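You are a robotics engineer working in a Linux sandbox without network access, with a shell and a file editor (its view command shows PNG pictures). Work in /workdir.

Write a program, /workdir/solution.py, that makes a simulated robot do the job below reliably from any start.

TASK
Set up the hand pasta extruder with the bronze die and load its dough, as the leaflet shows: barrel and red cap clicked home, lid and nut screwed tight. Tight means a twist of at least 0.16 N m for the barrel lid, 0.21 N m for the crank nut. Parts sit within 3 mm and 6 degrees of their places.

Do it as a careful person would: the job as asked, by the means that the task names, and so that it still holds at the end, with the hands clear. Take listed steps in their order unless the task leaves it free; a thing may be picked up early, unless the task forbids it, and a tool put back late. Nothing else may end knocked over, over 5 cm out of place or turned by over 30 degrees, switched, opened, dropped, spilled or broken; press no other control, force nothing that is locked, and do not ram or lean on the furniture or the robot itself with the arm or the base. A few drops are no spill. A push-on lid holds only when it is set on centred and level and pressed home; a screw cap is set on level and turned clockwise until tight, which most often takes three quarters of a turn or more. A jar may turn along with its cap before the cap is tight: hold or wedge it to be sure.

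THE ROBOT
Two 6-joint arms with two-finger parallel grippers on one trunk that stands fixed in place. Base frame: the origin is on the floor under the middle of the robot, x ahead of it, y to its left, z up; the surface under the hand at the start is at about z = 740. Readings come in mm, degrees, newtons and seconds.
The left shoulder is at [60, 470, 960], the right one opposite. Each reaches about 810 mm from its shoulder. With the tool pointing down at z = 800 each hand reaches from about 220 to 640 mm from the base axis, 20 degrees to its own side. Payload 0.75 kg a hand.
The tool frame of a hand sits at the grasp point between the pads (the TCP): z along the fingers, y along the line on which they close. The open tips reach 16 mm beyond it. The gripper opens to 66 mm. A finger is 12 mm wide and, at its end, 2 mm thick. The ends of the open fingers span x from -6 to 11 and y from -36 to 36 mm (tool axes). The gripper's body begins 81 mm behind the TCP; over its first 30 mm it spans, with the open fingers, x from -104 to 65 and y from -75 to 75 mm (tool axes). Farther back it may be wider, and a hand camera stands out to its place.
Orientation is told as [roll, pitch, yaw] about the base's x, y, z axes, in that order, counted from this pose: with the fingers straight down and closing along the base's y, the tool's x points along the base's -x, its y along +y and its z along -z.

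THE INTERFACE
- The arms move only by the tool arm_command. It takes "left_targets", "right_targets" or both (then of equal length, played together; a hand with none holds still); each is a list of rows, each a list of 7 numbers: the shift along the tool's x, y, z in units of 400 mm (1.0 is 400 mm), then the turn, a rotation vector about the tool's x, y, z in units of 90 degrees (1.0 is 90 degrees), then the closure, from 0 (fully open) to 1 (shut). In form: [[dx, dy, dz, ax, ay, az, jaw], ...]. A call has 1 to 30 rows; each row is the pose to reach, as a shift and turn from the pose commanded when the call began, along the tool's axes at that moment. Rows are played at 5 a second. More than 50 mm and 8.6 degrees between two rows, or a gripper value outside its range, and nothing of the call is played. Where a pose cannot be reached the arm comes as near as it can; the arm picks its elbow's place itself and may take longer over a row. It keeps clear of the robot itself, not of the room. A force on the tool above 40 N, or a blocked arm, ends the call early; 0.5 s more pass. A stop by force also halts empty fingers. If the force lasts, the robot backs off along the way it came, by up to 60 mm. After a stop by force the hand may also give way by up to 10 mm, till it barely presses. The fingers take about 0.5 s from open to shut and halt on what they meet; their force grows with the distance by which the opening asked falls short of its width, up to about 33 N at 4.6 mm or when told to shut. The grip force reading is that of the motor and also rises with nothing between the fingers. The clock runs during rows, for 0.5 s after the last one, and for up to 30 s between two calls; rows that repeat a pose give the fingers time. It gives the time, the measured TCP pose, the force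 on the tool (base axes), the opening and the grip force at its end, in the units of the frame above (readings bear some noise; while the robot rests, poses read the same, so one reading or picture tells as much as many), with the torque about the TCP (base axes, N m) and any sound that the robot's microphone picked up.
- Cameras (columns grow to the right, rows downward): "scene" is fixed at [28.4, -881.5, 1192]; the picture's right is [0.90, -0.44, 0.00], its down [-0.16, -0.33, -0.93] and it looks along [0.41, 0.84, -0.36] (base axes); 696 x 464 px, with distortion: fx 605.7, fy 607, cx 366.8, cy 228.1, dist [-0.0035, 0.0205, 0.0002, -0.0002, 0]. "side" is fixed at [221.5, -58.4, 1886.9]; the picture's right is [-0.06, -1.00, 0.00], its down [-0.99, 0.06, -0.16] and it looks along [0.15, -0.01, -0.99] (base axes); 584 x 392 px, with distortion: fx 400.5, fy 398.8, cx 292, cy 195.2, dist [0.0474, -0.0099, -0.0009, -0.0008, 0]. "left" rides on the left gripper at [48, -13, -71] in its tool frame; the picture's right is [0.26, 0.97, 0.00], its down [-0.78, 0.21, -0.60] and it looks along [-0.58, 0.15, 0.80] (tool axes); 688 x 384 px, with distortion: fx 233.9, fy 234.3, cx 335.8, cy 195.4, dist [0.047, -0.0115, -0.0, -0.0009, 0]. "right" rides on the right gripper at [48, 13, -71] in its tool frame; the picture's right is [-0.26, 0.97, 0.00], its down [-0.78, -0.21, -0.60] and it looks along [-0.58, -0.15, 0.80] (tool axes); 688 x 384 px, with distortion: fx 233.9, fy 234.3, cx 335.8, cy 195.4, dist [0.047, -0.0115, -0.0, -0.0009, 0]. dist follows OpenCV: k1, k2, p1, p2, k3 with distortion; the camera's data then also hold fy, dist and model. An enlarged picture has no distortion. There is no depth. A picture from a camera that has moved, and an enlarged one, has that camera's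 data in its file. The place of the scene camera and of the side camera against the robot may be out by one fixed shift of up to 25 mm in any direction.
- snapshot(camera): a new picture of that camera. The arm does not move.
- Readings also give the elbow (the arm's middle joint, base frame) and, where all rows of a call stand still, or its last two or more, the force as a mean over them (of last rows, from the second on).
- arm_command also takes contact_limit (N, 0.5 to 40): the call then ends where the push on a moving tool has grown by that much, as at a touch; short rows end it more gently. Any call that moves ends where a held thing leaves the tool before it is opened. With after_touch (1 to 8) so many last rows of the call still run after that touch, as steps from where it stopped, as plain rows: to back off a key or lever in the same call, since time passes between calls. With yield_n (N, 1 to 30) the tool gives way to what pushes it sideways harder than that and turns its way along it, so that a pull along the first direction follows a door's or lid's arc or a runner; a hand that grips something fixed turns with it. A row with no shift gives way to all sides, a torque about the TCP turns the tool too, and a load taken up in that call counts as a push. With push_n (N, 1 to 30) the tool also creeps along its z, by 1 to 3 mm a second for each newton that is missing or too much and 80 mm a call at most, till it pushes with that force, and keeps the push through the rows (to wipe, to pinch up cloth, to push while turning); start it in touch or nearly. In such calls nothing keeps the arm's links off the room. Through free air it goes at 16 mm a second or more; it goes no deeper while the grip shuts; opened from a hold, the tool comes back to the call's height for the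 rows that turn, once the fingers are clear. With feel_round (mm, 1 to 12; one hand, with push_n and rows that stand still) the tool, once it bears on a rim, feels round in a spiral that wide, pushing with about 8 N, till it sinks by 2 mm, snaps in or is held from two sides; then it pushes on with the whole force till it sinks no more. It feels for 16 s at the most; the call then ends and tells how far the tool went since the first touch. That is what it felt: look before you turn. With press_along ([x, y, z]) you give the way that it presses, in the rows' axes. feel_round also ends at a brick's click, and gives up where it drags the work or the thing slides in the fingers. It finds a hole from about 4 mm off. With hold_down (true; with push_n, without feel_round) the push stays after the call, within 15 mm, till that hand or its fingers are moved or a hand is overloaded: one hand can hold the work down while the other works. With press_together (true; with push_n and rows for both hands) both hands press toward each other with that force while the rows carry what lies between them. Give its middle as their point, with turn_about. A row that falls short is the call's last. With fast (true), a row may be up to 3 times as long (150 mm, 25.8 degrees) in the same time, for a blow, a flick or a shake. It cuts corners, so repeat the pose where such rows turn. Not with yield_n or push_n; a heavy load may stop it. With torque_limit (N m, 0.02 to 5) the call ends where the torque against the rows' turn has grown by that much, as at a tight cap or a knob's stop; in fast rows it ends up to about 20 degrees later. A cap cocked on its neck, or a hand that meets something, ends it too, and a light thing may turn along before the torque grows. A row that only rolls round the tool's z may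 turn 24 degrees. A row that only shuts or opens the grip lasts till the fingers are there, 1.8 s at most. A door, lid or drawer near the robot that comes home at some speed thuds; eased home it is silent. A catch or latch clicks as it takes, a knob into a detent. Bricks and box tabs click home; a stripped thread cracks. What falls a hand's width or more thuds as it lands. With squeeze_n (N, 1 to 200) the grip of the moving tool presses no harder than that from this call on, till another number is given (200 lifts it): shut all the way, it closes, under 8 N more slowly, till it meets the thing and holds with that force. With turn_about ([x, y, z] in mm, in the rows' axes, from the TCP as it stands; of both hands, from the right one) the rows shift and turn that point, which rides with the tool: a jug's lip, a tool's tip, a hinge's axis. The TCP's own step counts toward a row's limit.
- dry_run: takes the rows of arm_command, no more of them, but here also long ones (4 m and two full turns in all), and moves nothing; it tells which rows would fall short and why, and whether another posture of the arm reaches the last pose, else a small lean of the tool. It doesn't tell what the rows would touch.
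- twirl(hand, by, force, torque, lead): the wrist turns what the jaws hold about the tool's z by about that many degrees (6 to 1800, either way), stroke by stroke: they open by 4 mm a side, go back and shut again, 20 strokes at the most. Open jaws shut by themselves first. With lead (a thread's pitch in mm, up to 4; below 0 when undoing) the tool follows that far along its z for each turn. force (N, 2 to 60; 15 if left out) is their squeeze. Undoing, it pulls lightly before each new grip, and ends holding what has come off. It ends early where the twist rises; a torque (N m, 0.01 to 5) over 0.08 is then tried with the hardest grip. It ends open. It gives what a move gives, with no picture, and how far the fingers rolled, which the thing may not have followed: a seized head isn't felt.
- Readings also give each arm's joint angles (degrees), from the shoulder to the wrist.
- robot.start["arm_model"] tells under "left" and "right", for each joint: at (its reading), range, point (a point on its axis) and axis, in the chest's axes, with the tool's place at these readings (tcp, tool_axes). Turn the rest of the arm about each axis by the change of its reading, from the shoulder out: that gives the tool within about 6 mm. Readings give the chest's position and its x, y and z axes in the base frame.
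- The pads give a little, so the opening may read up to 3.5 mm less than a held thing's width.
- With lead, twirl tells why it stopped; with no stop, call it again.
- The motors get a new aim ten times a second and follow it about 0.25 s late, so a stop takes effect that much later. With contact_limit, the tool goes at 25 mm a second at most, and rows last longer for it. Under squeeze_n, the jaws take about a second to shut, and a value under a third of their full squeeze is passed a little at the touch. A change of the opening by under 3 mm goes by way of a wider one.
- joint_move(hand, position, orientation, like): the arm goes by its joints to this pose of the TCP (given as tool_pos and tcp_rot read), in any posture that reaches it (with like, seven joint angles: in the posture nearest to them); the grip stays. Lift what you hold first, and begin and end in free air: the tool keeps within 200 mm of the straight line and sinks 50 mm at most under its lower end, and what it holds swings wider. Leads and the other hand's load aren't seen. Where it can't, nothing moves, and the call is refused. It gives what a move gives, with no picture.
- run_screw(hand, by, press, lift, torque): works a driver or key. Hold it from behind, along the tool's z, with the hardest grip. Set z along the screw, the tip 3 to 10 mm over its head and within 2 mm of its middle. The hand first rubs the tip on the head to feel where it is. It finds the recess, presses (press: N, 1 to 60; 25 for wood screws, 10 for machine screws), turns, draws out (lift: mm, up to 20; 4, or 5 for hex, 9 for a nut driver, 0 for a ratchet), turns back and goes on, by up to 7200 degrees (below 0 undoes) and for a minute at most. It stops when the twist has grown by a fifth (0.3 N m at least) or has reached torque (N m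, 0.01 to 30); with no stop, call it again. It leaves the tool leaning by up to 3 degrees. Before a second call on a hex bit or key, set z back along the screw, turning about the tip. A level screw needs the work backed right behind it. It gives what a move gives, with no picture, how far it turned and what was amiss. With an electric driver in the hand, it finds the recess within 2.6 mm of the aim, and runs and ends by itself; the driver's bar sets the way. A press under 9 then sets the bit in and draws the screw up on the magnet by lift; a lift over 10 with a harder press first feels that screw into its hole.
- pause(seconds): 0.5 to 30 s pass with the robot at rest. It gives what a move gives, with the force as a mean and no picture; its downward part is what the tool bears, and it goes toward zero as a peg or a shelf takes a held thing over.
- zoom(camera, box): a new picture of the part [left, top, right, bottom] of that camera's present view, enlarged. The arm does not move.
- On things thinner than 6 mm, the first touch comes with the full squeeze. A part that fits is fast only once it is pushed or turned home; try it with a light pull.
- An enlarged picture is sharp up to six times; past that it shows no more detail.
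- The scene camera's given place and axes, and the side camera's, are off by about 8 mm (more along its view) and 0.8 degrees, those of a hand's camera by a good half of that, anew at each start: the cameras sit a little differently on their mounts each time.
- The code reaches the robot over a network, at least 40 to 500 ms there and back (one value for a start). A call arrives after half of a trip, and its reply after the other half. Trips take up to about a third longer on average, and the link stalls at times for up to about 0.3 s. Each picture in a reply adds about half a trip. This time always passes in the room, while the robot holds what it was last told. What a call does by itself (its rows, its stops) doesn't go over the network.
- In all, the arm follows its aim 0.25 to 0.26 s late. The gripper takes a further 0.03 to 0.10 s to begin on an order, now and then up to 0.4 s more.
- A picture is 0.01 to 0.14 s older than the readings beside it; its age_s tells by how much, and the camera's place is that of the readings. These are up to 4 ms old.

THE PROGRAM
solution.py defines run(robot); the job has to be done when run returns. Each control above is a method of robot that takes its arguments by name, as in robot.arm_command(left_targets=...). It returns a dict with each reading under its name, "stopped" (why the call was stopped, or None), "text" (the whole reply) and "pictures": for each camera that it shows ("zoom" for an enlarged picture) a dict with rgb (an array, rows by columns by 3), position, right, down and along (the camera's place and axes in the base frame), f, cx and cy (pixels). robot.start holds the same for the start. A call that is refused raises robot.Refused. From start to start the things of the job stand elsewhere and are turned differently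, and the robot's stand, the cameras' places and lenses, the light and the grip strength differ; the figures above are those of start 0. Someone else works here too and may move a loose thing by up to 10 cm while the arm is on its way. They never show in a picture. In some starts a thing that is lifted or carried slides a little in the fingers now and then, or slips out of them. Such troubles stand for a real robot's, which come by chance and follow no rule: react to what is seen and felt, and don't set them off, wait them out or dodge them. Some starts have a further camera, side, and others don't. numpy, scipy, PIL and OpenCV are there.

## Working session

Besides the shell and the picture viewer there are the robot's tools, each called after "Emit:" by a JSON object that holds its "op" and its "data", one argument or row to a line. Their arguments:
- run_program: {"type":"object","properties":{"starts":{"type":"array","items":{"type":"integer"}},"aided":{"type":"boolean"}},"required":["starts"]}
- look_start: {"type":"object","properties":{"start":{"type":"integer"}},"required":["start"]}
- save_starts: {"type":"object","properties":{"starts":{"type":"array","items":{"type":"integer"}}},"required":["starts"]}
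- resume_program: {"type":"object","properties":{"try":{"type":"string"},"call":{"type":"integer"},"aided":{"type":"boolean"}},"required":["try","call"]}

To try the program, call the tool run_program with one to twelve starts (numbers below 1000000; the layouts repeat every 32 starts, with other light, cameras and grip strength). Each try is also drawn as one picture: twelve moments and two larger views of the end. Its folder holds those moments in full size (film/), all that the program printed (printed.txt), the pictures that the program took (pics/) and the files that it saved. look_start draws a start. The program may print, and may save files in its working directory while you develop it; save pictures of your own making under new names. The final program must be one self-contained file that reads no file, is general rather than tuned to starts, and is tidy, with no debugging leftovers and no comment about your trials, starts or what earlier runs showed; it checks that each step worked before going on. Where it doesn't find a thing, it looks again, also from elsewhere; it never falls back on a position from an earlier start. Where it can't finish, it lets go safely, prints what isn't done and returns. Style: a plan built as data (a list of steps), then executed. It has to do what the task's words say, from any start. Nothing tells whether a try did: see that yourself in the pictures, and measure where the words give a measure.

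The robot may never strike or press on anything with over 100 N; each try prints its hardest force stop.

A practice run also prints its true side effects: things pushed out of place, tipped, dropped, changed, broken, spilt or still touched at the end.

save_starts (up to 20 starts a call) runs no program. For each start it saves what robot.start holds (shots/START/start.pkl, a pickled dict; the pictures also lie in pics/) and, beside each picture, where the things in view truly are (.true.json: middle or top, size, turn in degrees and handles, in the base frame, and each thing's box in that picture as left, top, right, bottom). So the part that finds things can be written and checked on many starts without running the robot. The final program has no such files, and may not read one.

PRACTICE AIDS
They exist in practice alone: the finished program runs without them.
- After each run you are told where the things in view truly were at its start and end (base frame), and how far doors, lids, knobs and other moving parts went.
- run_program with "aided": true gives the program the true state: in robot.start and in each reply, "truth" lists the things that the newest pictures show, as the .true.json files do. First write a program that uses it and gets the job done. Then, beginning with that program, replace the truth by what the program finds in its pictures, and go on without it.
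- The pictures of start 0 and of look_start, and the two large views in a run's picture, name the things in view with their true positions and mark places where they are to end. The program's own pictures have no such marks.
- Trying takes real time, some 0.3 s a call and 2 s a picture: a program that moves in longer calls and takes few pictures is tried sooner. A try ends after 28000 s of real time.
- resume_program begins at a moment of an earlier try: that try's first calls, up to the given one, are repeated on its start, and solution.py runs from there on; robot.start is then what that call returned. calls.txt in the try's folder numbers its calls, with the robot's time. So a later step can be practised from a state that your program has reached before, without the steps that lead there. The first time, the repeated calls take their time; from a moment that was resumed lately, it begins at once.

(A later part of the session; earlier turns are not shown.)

```bash
cd /workdir && wc -l src/*.py dev/*.py tools/*
```

```text
   101 src/10_geometry.py
   229 src/20_solids.py
   190 src/30_vision.py
   135 src/40_linkage.py
   114 src/50_parts.py
    89 src/55_search.py
   323 src/60_hand.py
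    85 src/70_finding.py
    27 src/75_parts_finding.py
   200 src/80_handling.py
   273 src/85_fitting.py
    20 src/90_plan.py
    21 src/base0.py
    74 src/kin0.py
    82 dev/base.py
    18 dev/e1.py
    13 dev/e2.py
    12 dev/e3.py
    14 dev/e4.py
     5 dev/e5.py
    34 dev/e6.py
     6 tools/build.py
  1465 tools/calrec.pkl
     2 tools/cams.pkl
    12 tools/ed.py
    17 tools/lay.py
     3 tools/lg
    44 tools/lib.py
     3 tools/lk.pkl
    38 tools/meas1.py
    59 tools/meas2.py
    26 tools/meas3.py
    41 tools/meas4.py
     9 tools/meas5.py
    25 tools/meas6.py
    66 tools/meas7.py
    15 tools/mont.py
    17 tools/offline.py
    10 tools/ov.py
     0 tools/params.json
     0 tools/params2.json
    15 tools/plot.py
    44 tools/pshapes.py
    11 tools/stitch.py
  3987 total
```

```bash
cd /workdir && cat src/00*.py src/10_geometry.py src/20_solids.py 2>/dev/null
```

```text
"""Assembles the hand pasta extruder as its leaflet shows.

The parts are found, and followed while they are fitted, by matching solid models of them to the
edges in the hand cameras' pictures. The extruder's stand serves as the target on which both arms
are calibrated. Lengths are in mm, angles in degrees, poses are 4 x 4 matrices in the base frame.
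"""
import itertools

import cv2
import numpy as np
from scipy.sparse.csgraph import dijkstra
from scipy.spatial import ConvexHull, cKDTree
from scipy.spatial.distance import cdist
from scipy.spatial.transform import Rotation

TABLE = 740.0
WORK_MIDDLE, WORK_HALF = np.array([530.0, 0.0]), np.array([330.0, 680.0])
UP = np.array([0.0, 0.0, 1.0])
norm = np.linalg.norm


class Trouble(Exception):
    """A step did not work."""


class Stopped(Trouble):
    """The robot ended a move early."""


# ---------------------------------------------------------------- geometry

def shift(x=0.0, y=0.0, z=0.0):
    pose = np.eye(4)
    pose[:3, 3] = x, y, z
    return pose


def turn(axis, angle):
    """A turn about the x, y or z axis; an array of angles gives an array of poses."""
    i, j = {"x": (1, 2), "y": (2, 0), "z": (0, 1)}[axis]
    a = np.radians(angle)
    pose = np.zeros(np.shape(a) + (4, 4)) + np.eye(4)
    pose[..., i, i] = pose[..., j, j] = np.cos(a)
    pose[..., j, i] = np.sin(a)
    pose[..., i, j] = -np.sin(a)
    return pose


def inv(pose):
    return np.linalg.inv(pose)


def carry(pose, points):
    """Points of a frame, seen from outside it."""
    points = np.asarray(points, float)
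    if pose.ndim == 2:
        return points @ pose[:3, :3].T + pose[:3, 3]
    return points @ np.swapaxes(pose[..., :3, :3], -1, -2) + pose[..., None, :3, 3]


def nudged(pose, step):
    """The pose shifted by step[:3] and turned about its own origin by the vector step[3:]."""
    new = pose.copy()
    new[:3, :3] = Rotation.from_rotvec(step[3:], degrees=True).as_matrix() @ pose[:3, :3]
    new[:3, 3] += step[:3]
    return new


def gap(pose, goal):
    """The step that nudges a pose to the goal."""
    spin = Rotation.from_matrix(goal[:3, :3] @ pose[:3, :3].T).as_rotvec(degrees=True)
    return np.r_[goal[:3, 3] - pose[:3, 3], spin]


def unit(vectors):
    return vectors / (norm(vectors, axis=-1, keepdims=True) + 1e-12)


def wrap(angle, period=360.0):
    return (angle + period / 2) % period - period / 2


def bearing(vector):
    return np.degrees(np.arctan2(vector[..., 1], vector[..., 0]))


def lean(pose):
    """The angle between a frame's z axis and the vertical."""
    return np.degrees(np.arccos(np.clip(pose[..., 2, 2], -1, 1)))


def aligning(a, b):
    """The least turn that takes direction a to direction b."""
    axis = np.cross(a, b)
    return nudged(np.eye(4), np.r_[0, 0, 0, unit(axis) * np.degrees(np.arctan2(norm(axis), np.dot(a, b)))])


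def middles(length, step):
    """Evenly spread fractions of a length, about one step apart."""
    count = max(1, int(length / step + 0.43))
    return (np.arange(count) + 0.5) / count
# ---------------------------------------------------------------- solids

class Solid:
    """A solid with edges. Each row of `seams` is a point, a tangent and the two faces' normals."""

    shown = True

    def edges(self, eye):
        """Rows of point, tangent and outward normal (zero for a crease) as seen from the eye."""
        seams = self.seams
        sight = eye - seams[:, 0]
        first, second = (sight * seams[:, 2]).sum(1) > 0, (sight * seams[:, 3]).sum(1) > 0
        outline = (first != second) & self.convex
        keep = outline | (first & second & self.sharp)
        rows = seams[keep, :3]
        rows[:, 2] = (seams[keep, 2] + seams[keep, 3]) * outline[keep, None]
        return rows


class Lathe(Solid):
    """An anticlockwise (r, z) profile swept round the z axis, or round a rectangle of given half sides."""

    CELL = 0.25

    def __init__(self, profile, at=np.eye(4), half=(0, 0), step=1.5, crease=40):
        self.at, self.back, self.half, self.step = at, inv(at), np.array(half, float), step
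        self.profile = corners = np.array(profile, float)
        sides = np.roll(corners, -1, 0) - corners
        self.normals = normals = unit(sides[:, ::-1] * [1, -1])
        seams, convex, sharp, skin = [], [], [], []
        for i, (r, z) in enumerate(corners):
            for t in middles(norm(sides[i]), 4.0):
                skin.append(self.loop(*(corners[i] + t * sides[i]), 4.0)[0])
            if r == 0:
                skin.append(list(itertools.product(*[(2 * middles(2 * h, 4.0) - 1) * h for h in self.half], [z])))
            else:
                points, out = self.loop(r, z, step)
                before, after = normals[i - 1], normals[i]
                faces = [out * n[0] + UP * n[1] for n in (before, after)]
                seams.append(np.stack([points, np.cross(UP, out), *faces], 1))
                convex += [before[0] * after[1] > before[1] * after[0]] * len(points)
                sharp += [before @ after < np.cos(np.radians(crease))] * len(points)
        self.seams = self.placed(np.concatenate(seams))
        self.convex, self.sharp = np.array(convex), np.array(sharp)
        self.skin = np.concatenate([carry(at, np.concatenate(skin)), self.seams[::2, 0]])
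        self.flanks = np.array([[*(corners[i] + t * sides[i]), *normals[i], *unit(sides[i])]
                                for i in range(len(corners)) if normals[i, 0] > 0.2
                                for t in middles(norm(sides[i]), step)])
        self.low = np.array([-4.0, corners[:, 1].min() - 12])
        size = ((corners.max(0) + 12 - self.low) / self.CELL).astype(int)
        filled = np.zeros(size[::-1], np.uint8)
        section = np.where((corners == 0) & [True, False], -8, corners)
        cv2.fillPoly(filled, [np.int32((section - self.low) / self.CELL * 16)], 1, shift=4)
        outside, inside = (cv2.distanceTransform(m, cv2.DIST_L2, 5) for m in (1 - filled, filled))
        self.field = (outside - np.maximum(inside - 1, 0)).T * self.CELL

    def placed(self, rows):
        rows = rows @ self.at[:3, :3].T
        rows[:, 0] += self.at[:3, 3]
        return rows

    def loop(self, r, z, step):
        """Points round the solid at one place of the profile, and their outward directions."""
        points, outs = [], []
        for k, signs in enumerate([(1, 1), (-1, 1), (-1, -1), (1, -1)]):
            corner = np.r_[self.half * signs, z]
            out = turn("z", 90 * (k + middles(r * np.pi / 2, step)))[:, :3, 0]
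            points.append(corner + r * out)
            outs.append(out)
            length = 2 * self.half[k % 2]
            if length:
                side = turn("z", 90 * (k + 1))[:3]
                run = middles(length, step)[:, None] * length
                points.append(corner + r * side[:, 0] + run * side[:, 1])
                outs.append(side[:, 0] + 0 * run)
        return np.concatenate(points), np.concatenate(outs)

    def distance(self, points):
        local = carry(self.back, points)
        across = np.maximum(np.abs(local[..., :2]) - self.half, 0)
        r = (np.hypot(across[..., 0], across[..., 1]) - self.low[0]) / self.CELL + 0.5
        z = (local[..., 2] - self.low[1]) / self.CELL + 0.5
        i, j = np.minimum(r, self.field.shape[0] - 1), np.clip(z, 0, self.field.shape[1] - 1)
        return self.field[i.astype(int), j.astype(int)] + np.hypot(r - i, z - j) * self.CELL

    def edges(self, eye):
        local = carry(self.back, eye)
        r, z, nr, nz, dr, dz = self.flanks.T
        rows = [super().edges(eye)]
        for side in (-1, 1):
            corner = np.zeros(2)
            for _ in range(2 if self.half.any() else 0):
                corner = self.half * np.sign(side * (local[:2] - corner)[::-1] * [-1, 1])
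            away = local[:2] - corner
            cosine = (r - nz * (local[2] - z) / nr) / (norm(away) + 1e-9)
            out = turn("z", bearing(away) + side * np.degrees(np.arccos(np.clip(cosine, -1, 1))))[:, :3, 0]
            limb = np.stack([out * a[:, None] + UP * b[:, None] for a, b in ((r, z), (dr, dz), (nr, nz))], 1)
            limb[:, 0, :2] += corner
            rows.append(self.placed(limb[np.abs(cosine) < 1]))
        return np.concatenate(rows)


class Hull(Solid):
    """The convex hull of some points."""

    def __init__(self, corners, step=1.5):
        hull = ConvexHull(np.array(corners, float))
        self.planes = np.unique(hull.equations.round(6), axis=0)
        seams, skin = [], []
        for i, face in enumerate(hull.simplices):
            a, b, c = hull.points[face]
            skin += [a + s * (b - a) + t * (c - a) for s in middles(norm(b - a), 3 * step)
                     for t in middles(norm(c - a), 3 * step) if s + t <= 1]
            for k, j in enumerate(hull.neighbors[i]):
                normals = hull.equations[[i, j], :3]
                if i < j and normals[0] @ normals[1] < 0.9999:
                    a, b = hull.points[np.delete(face, k)]
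                    seams += [[a + t * (b - a), unit(b - a), *normals] for t in middles(norm(b - a), step)]
        self.seams = np.array(seams)
        self.convex = np.ones(len(seams), bool)
        self.sharp = (self.seams[:, 2] * self.seams[:, 3]).sum(1) < 0.8
        self.skin = np.concatenate([skin, self.seams[::2, 0], hull.points])

    def distance(self, points):
        return (points @ self.planes[:, :3].T + self.planes[:, 3]).max(-1)


class Flight(Solid):
    """A screw's flight, which begins at the height `low` and the bearing `phase`."""

    def __init__(self, radius, low, high, pitch, phase, thickness):
        self.sizes = radius, low, high, pitch, phase, thickness
        z = low + (high - low) * middles((high - low) / abs(pitch) * 2 * np.pi * radius, 2.5)
        out, along = turn("z", phase + 360 * (z - low) / pitch)[:, :3, :2].transpose(2, 0, 1)
        along = unit(along * 2 * np.pi * radius + UP * pitch)
        self.seams = np.concatenate([
            np.stack([out * radius + UP * (z[:, None] + side * thickness / 2), along, out, 0 * out + side * UP], 1)
            for side in (-1, 1)])
        self.convex = self.sharp = np.ones(len(self.seams), bool)
        self.skin = np.concatenate([self.seams[:, 0] * [share, share, 1] for share in (1, 0.7)])

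    def distance(self, points):
        radius, low, high, pitch, phase, thickness = self.sizes
        z = points[..., 2]
        above = wrap(z - low - (bearing(points) - phase) / 360 * pitch, abs(pitch))
        return np.max([norm(points[..., :2], axis=-1) - radius, 0.9 * (np.abs(above) - thickness / 2),
                       low - z, z - high], 0)


def unseen(solid):
    """A solid that takes up room, but whose edges are not looked for."""
    solid.shown = False
    return solid


def box(x, y, z):
    return Hull(list(itertools.product(x, y, z)))


def arc(r, z, radius, start, end, count=4):
    return [(r + radius * np.cos(a), z + radius * np.sin(a)) for a in np.radians(np.linspace(start, end, count))]


def rounded_box(x, y, z, r):
    profile = [(0, z[0]), *arc(0, z[0] + r, r, -75, 0), *arc(0, z[1] - r, r, 0, 75), (0, z[1])]
    return Lathe(profile, shift(np.mean(x), np.mean(y)), (np.ptp(x) / 2 - r, np.ptp(y) / 2 - r))


def rod(a, b, r):
    a, b = np.array(a, float), np.array(b, float)
    length = norm(b - a)
    solid = Lathe([(0, 0), (r, 0), (r, length), (0, length)], shift(*a) @ aligning(UP, b - a), crease=180)
    solid.convex[:] = False
    return solid


class Shape:
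    """A union of solids."""

    def __init__(self, *solids):
        self.solids = solids
        self.skin = np.concatenate([solid.skin for solid in solids])
        self.low, self.high = self.skin.min(0), self.skin.max(0)
        self.middle = (self.low + self.high) / 2
        self.radius = norm(self.skin - self.middle, axis=1).max()

    def distance(self, points):
        return np.min([solid.distance(points) for solid in self.solids], 0)

    def edges(self, eye):
        return np.concatenate([solid.edges(eye) for solid in self.solids if solid.shown])

    def hidden(self, points, eye, margin):
        """Which of the points lie behind this shape, grown by the margin, as seen from the eye."""
        rays = unit(eye - points) + 1e-9
        hidden = np.zeros(len(points), bool)
        for solid in self.solids:
            bounds = np.array([solid.skin.min(0) - margin - 0.5, solid.skin.max(0) + margin + 0.5])
            cuts = (bounds[:, None] - points) / rays
            near = np.maximum(cuts.min(0).max(1), 0)
            far = np.minimum(cuts.max(0).min(1), norm(eye - points, axis=1))
            todo = np.flatnonzero((near < far) & ~hidden)
            depth = near[todo]
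            while len(todo):
                room = solid.distance(points[todo] + depth[:, None] * rays[todo]) - margin
                hidden[todo[room < 0]] = True
                depth = depth + np.maximum(room, 0.6 + 0.02 * np.minimum(depth, 50))
                going = (room >= 0) & (depth < far[todo])
                todo, depth = todo[going], depth[going]
        return hidden


class Spheres:
    """A rough shape for keeping clear of things: rows of x, y, z and radius."""

    def __init__(self, *rows):
        self.rows = np.vstack(rows).astype(float)
        self.centres, self.radii = self.rows[:, :3], self.rows[:, 3]
        self.middle = (self.centres.min(0) + self.centres.max(0)) / 2
        self.radius = (norm(self.centres - self.middle, axis=1) + self.radii).max()

    def distance(self, points):
        return (cdist(points, self.centres) - self.radii).min(1)

    def hidden(self, points, eye, margin):
        away = self.centres - eye
        along = unit(points - eye) @ away.T
        met = (away ** 2).sum(1) - along ** 2 < (self.radii + margin) ** 2
        return (met & (along > 0) & (along < norm(points - eye, axis=1)[:, None])).any(1)
```

```bash
cd /workdir && cat src/30_vision.py src/40_linkage.py
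```

```text
# ---------------------------------------------------------------- fitting models to pictures

class Body:
    """Something with a pose: a part, a finger or a camera. It may ride on another body."""

    def __init__(self, shape, pose, rides=None, name=""):
        self.shape, self.rides, self.name = shape, rides, name
        self.pose = pose

    @property
    def pose(self):
        return self.rides.pose @ self.local if self.rides else self.local

    @pose.setter
    def pose(self, pose):
        self.local = inv(self.rides.pose) @ pose if self.rides else pose

    @property
    def middle(self):
        return carry(self.pose, self.shape.middle)

    def ride(self, other):
        pose = self.pose
        self.rides = other
        self.pose = pose

    def chain(self):
        return [self] + (self.rides.chain() if self.rides else [])


class View:
    """An undistorted picture, the camera that took it and the bodies that may hide others in it."""

    def __init__(self, picture, camera, screens=()):
        self.rgb, self.camera, self.screens = picture["rgb"], camera, list(screens)
        self.f, self.centre = picture["f"], np.array([picture["cx"], picture["cy"]])
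        self.size = np.array(self.rgb.shape[1::-1])
        self.blurs = {}

    @property
    def eye(self):
        return self.camera.pose[:3, 3]

    def tones(self, blur):
        """The picture on a near-logarithmic scale, with its colours stressed."""
        if blur not in self.blurs:
            tones = np.log(cv2.GaussianBlur(self.rgb.astype(np.float32), (0, 0), blur) + 25)
            grey = tones.mean(2, keepdims=True)
            self.blurs[blur] = grey + 2 * (tones - grey)
        return self.blurs[blur]

    def project(self, points):
        """Pixels and depths of points."""
        local = carry(inv(self.camera.pose), points)
        depth = np.maximum(local[..., 2], 1e-3)
        return self.centre + self.f * local[..., :2] / depth[..., None], depth

    def rays(self, pixels):
        flat = (np.asarray(pixels, float) - self.centre) / self.f
        return unit(np.concatenate([flat, np.ones_like(flat[..., :1])], -1)) @ self.camera.pose[:3, :3].T

    def shows(self, pixels, border=2):
        return ((pixels >= border) & (pixels <= self.size - 1 - border)).all(-1)


def screened(points, eye, screens):
    """Which points lie behind one of the screens, as seen from the eye."""
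    hidden = np.zeros(len(points), bool)
    rays = unit(points - eye)
    for screen in screens:
        away = screen.middle - eye
        near = ~hidden & (away @ away - (rays @ away) ** 2 < (screen.shape.radius + 2) ** 2)
        if near.any():
            back = inv(screen.pose)
            hidden[near] = screen.shape.hidden(carry(back, points[near]), carry(back, eye), 0.4)
    return hidden


def sample(image, pixels):
    """An image's values at an (n, m, 2) array of pixels."""
    return cv2.remap(image, pixels.astype(np.float32), None, cv2.INTER_LINEAR, borderMode=cv2.BORDER_REPLICATE)


class Outline:
    """The edges of one body that one view should show."""

    def __init__(self, view, body, most=260):
        self.view, self.body = view, body
        eye = carry(inv(body.pose), view.eye)
        rows = body.shape.edges(eye)
        rows = rows[norm(np.cross(rows[:, 1], unit(eye - rows[:, 0])), axis=1) > 0.2]
        total = len(rows)
        rows = rows[view.shows(view.project(carry(body.pose, rows[:, 0]))[0])]
        share = len(rows) / max(total, 1)
        rows = rows[np.linspace(0, len(rows) - 1, min(len(rows), most)).astype(int)]
        rows = rows[~body.shape.hidden(rows[:, 0], eye, -0.15)]
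        others = [screen for screen in view.screens if screen is not body]
        self.rows = rows[~screened(carry(body.pose, rows[:, 0]), view.eye, others)]
        self.share = share * len(self.rows) / max(len(rows), 1)

    def project(self):
        pose = self.body.pose
        self.points = carry(pose, self.rows[:, 0])
        self.pixels, self.depth = self.view.project(self.points)
        self.along = unit(self.view.project(self.points + 0.05 * self.rows[:, 1] @ pose[:3, :3].T)[0] - self.pixels)
        self.across = self.along[:, ::-1] * [1, -1]
        self.scale = self.view.f / np.median(self.depth)

    def search(self, reach):
        """Looks across each edge, up to `reach` mm away, for steps in the picture."""
        self.project()
        span = max(reach * self.scale, 2.5)
        stride = max(span / 16, 0.5)
        blur = 0.8 if stride < 1.2 else 1.6 if stride < 2.5 else 3.0
        offsets = np.arange(-np.ceil(span / stride) - 2, np.ceil(span / stride) + 3) * stride
        grid = self.pixels[:, None] + offsets[:, None] * self.across[:, None]
        tones = sum(sample(self.view.tones(blur), grid + 1.5 * blur * k * self.along[:, None]) for k in (-1, 0, 1))
        slope = norm(tones[:, 2:] - tones[:, :-2], axis=2) * blur / (6 * stride)
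        before, here, after = slope[:, :-2], slope[:, 1:-1], slope[:, 2:]
        peak = (here >= before) & (here > after)
        fraction = 0.5 * (before - after) / np.minimum(before - 2 * here + after, -1e-9)
        self.found = (offsets[2:-2] + stride * fraction * peak) + (self.pixels * self.across).sum(1)[:, None]
        self.strength = peak * here ** 2 / (here ** 2 + 0.025 ** 2) * np.sqrt(here / (here.max(1, keepdims=True) + 1e-9))
        self.normal = self.across

    def misfit(self, spread):
        """For each edge point: how far off the picture's edge lies, in pixels, and how much that counts."""
        self.project()
        off = self.found - (self.pixels * self.normal).sum(1)[:, None]
        weights = self.strength * np.exp(-0.5 * (off / max(spread * self.scale, 0.8)) ** 2)
        total = weights.sum(1)
        return (weights * off).sum(1) / (total + 1e-9), total / (total + 0.15)

    def slopes(self, about):
        """How the edges move across themselves in the picture as the body is nudged about a point."""
        axes = self.view.camera.pose[:3, :3]
        inward = -((self.pixels - self.view.centre) * self.normal).sum(1)
        push = np.c_[self.view.f * self.normal, inward] / self.depth[:, None] @ axes.T
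        return np.c_[push, np.radians(np.cross(self.points - about, push))]

    def support(self, spread=0.4):
        """The share of the edges that the picture confirms."""
        if len(self.rows) < 4:
            return 0.0
        self.search(3 * spread)
        off = self.found - (self.pixels * self.normal).sum(1)[:, None]
        return float((self.strength * (np.abs(off) < max(1.5 * spread * self.scale, 1.2))).max(1).mean())


def loose(across, up=None, tip=0.01, spin=0.01):
    """The covariance of a pose that may be off by so many mm and degrees."""
    return np.diag(np.square([across, across, across if up is None else up, tip, tip, spin]))


def fit(pairs, free, reaches=(6, 3, 1.5, 0.8), most=260):
    """Moves the free bodies until their models' edges lie on those in the pictures.

    `pairs` lists (view, body); `free` maps each body or camera that may move to the covariance of
    its present pose. Returns the covariance of each new pose.
    """
    bodies = list(free)
    slots = {body: slice(6 * k, 6 * k + 6) for k, body in enumerate(bodies)}
    starts = {body: body.local for body in bodies}
    prior = np.zeros((6 * len(bodies),) * 2)
    for body in bodies:
        prior[slots[body], slots[body]] = inv(free[body])
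    matrix = prior
    for reach in reaches:
        outlines = [line for line in (Outline(view, body, most) for view, body in pairs) if len(line.rows) > 3]
        for line in outlines:
            line.search(reach)
        for spread in reach * np.array([0.55, 0.45, 0.35, 0.25]):
            matrix = prior.copy()
            pull = prior @ np.concatenate([gap(b.pose, b.pose @ inv(b.local) @ starts[b]) for b in bodies])
            for line in outlines:
                off, weight = line.misfit(spread)
                rows = np.zeros((len(off), len(prior)))
                for sign, chain in ((1, line.body.chain()), (-1, line.view.camera.chain())):
                    for body in chain:
                        if body in slots:
                            rows[:, slots[body]] += sign * line.slopes(body.pose[:3, 3])
                noise = np.hypot(0.4, max(0.12, 0.5 * spread) * line.scale)
                weight = weight * min(1, 40 / len(off)) / noise ** 2
                matrix += rows.T @ (rows * weight[:, None])
                pull += rows.T @ (off * weight)
            step = np.linalg.solve(matrix, pull)
            for body in bodies:
                body.pose = nudged(body.pose, step[slots[body]])
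    spread = inv(matrix)
    return {body: spread[slots[body], slots[body]] for body in bodies}
# ---------------------------------------------------------------- an arm's linkage

DOWNWARD = np.diag([-1.0, 1.0, -1.0])


def read_pose(reply, side):
    pose = shift(*reply[side + "_tool_pos"])
    pose[:3, :3] = Rotation.from_euler("xyz", reply[side + "_tcp_rot"], degrees=True).as_matrix() @ DOWNWARD
    return pose


def picture_pose(picture):
    pose = shift(*picture["position"])
    pose[:3, :3] = Rotation.from_matrix(np.c_[picture["right"], picture["down"], picture["along"]]).as_matrix()
    return pose


def pointing(place, heading, tilt, roll=0.0):
    """A tool pose whose fingers point down, raised by `tilt` toward `heading`."""
    return shift(*place) @ turn("z", heading) @ turn("y", 180 - np.asarray(tilt)) @ turn("z", roll)


class Linkage:
    """One arm's joints as the robot believes them to be, and the errors found by calibration.

    `errors` holds the steps by which the shoulder and the camera's mount are off, then the joints' zeros.
    """

    DOUBT = np.array([40, 40, 4, 0.8, 0.8, 6, 5, 5, 6, 0.3, 0.3, 0.3, 0.01, 0.6, 0.6, 2.5, 2.5, 4])

    def __init__(self, start, side):
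        model = start["arm_model"][side]
        moving = [0, 1, 3, 4, 5, 6]
        points, axes = np.array(model["point"])[moving], np.array(model["axis"])[moving]
        upper, fore, hand = points[2] - points[1], points[4] - points[2], model["tcp"] - points[4]
        self.shoulder = shift(*(points[1] + np.round(start["chest position"])))
        self.lengths = norm([upper, fore, hand], axis=1)
        self.bend = np.degrees(np.arccos(unit(upper) @ unit(fore)))
        self.bend = model["at"][3] - self.bend
        self.signs = np.sign([axes[0, 2], 1, 1, axes[3] @ fore, 1, axes[5] @ hand])
        self.limits = np.array(model["range"])[moving].T
        self.drawn_mount = inv(read_pose(start, side)) @ picture_pose(start["pictures"][side])
        self.errors, self.doubt, self.sightings = np.zeros(18), self.DOUBT.copy(), []

    def frames(self, joints):
        """The six links' frames, seen from the shoulder; the last is the tool's."""
        q = np.moveaxis(np.asarray(joints, float), -1, 0)
        upper, fore, hand = self.lengths
        frames = [turn("z", q[0])]
        frames.append(frames[-1] @ turn("y", q[1] + self.bend))
        frames.append(frames[-1] @ shift(z=upper) @ turn("y", q[2] - self.bend))
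        frames.append(frames[-1] @ shift(z=fore) @ turn("z", q[3]))
        frames.append(frames[-1] @ turn("y", q[4]))
        frames.append(frames[-1] @ turn("z", q[5]) @ shift(z=hand))
        return frames

    def solve(self, pose):
        """The joint angles for tool poses seen from the shoulder; NaN where out of reach."""
        upper, fore, hand = self.lengths
        wrist = pose[..., :3, 3] - hand * pose[..., :3, 2]
        span = norm(wrist, axis=-1)
        span = np.where((span < upper + fore) & (span > 50), span, np.nan)
        rise = np.arccos((upper ** 2 + span ** 2 - fore ** 2) / (2 * upper * span))
        lift = np.degrees(np.arccos(wrist[..., 2] / span) - rise)
        fold = 180 - np.degrees(np.arccos((upper ** 2 + fore ** 2 - span ** 2) / (2 * upper * fore)))
        rest = turn("y", -lift - fold) @ turn("z", -bearing(wrist)) @ pose
        return np.stack([bearing(wrist), lift - self.bend, fold + self.bend, bearing(rest[..., :, 2]), lean(rest),
                         bearing(rest[..., 2, :2] * [-1, 1])], -1)

    def base(self, errors=None):
        return nudged(self.shoulder, (self.errors if errors is None else errors)[:6])

    def mount(self, errors=None):
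        return nudged(self.drawn_mount, (self.errors if errors is None else errors)[6:12])

    def tool(self, joints, errors=None):
        """Where the tool truly is at these readings of the joints."""
        errors = self.errors if errors is None else errors
        return self.base(errors) @ self.frames(joints + errors[12:])[-1]

    def joints(self, pose):
        """The readings of the joints at which the tool truly has this pose."""
        return self.solve(inv(self.base()) @ pose) - self.errors[12:]

    def links(self, joints):
        return [self.base() @ frame for frame in self.frames(joints + self.errors[12:])]

    def jacobian(self, joints, point):
        """How a point that rides with the tool shifts and turns for one degree of each joint."""
        axes, origins = np.array([(link[:3, k], link[:3, 3])
                                  for link, k in zip(self.links(joints), (2, 1, 1, 2, 1, 2))]).transpose(1, 0, 2)
        return np.r_[np.radians(np.cross(axes, point - origins)).T, axes.T]

    def sag(self, joints):
        """How far the joints hang from their aims, and how far their friction lets them stick either way."""
        links = self.links(joints)
        elbow, wrist, palm = links[2][:3, 3], links[3][:3, 3], carry(links[5], (0, 0, -100))
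        lever = sum(-share * np.degrees(self.jacobian(joints, mass)[2]) * (np.arange(6) < count) / 1000
                    for share, mass, count in ((0.35, elbow, 2), (0.25, wrist, 3), (0.4, palm, 6)))
        return lever * [0, 3.15, 2.4, 14, 11, 0], np.abs(lever) * [0, 1.5, 0, 0, 0, 0] + [0.27, 0.12, 0.28, 0.2, 0.07, 0.3]

    def slack(self, joints):
        """Degrees left before a joint's end, a straight elbow or a straight wrist; below 0 if out of reach."""
        low = np.maximum(self.limits[0] + 4, [-120, -100, self.bend + 14, -170, 8, -175])
        return np.nan_to_num(np.minimum(joints - low, self.limits[1] - 4 - joints).min(-1), nan=-90)

    def calibrate(self, joints, camera_pose, covariance):
        """Takes in one more measured pose of the camera and fits the errors to all of them."""
        self.sightings.append((joints, camera_pose, inv(np.linalg.cholesky(covariance + loose(0.1, 0.1, 0.02, 0.02)))))
        self.refit()

    def recentre(self, correction):
        """Moves all that was measured by a correction that brings the shoulder near its drawn place."""
        self.sightings = [(joints, correction @ pose, whiten) for joints, pose, whiten in self.sightings]
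        self.errors[:6] = gap(self.shoulder, correction @ self.base())
        self.doubt[[0, 1, 5]] = 6, 6, 2.5
        self.refit()

    def refit(self):
        postures, seen, whiten = (np.array(column) for column in zip(*self.sightings))

        def misfit(errors):
            poses = self.tool(postures, errors) @ self.mount(errors)
            spins = Rotation.from_matrix(seen[:, :3, :3] @ poses[:, :3, :3].transpose(0, 2, 1)).as_rotvec(degrees=True)
            return (whiten @ np.c_[(seen - poses)[:, :3, 3], spins][..., None])[..., 0]

        weights = np.ones((len(seen), 1))
        for _ in range(4):
            now = misfit(self.errors)
            slopes = np.array([((misfit(self.errors + 0.001 * step) - now) * weights).ravel() / 0.001
                               for step in np.eye(18)]).T
            self.errors = self.errors - np.linalg.solve(
                slopes.T @ slopes + np.diag(self.doubt ** -2),
                slopes.T @ (now * weights).ravel() + self.errors / self.doubt ** 2)
            weights = 1 / np.sqrt(1 + (misfit(self.errors) ** 2).sum(1, keepdims=True) / 40)
```

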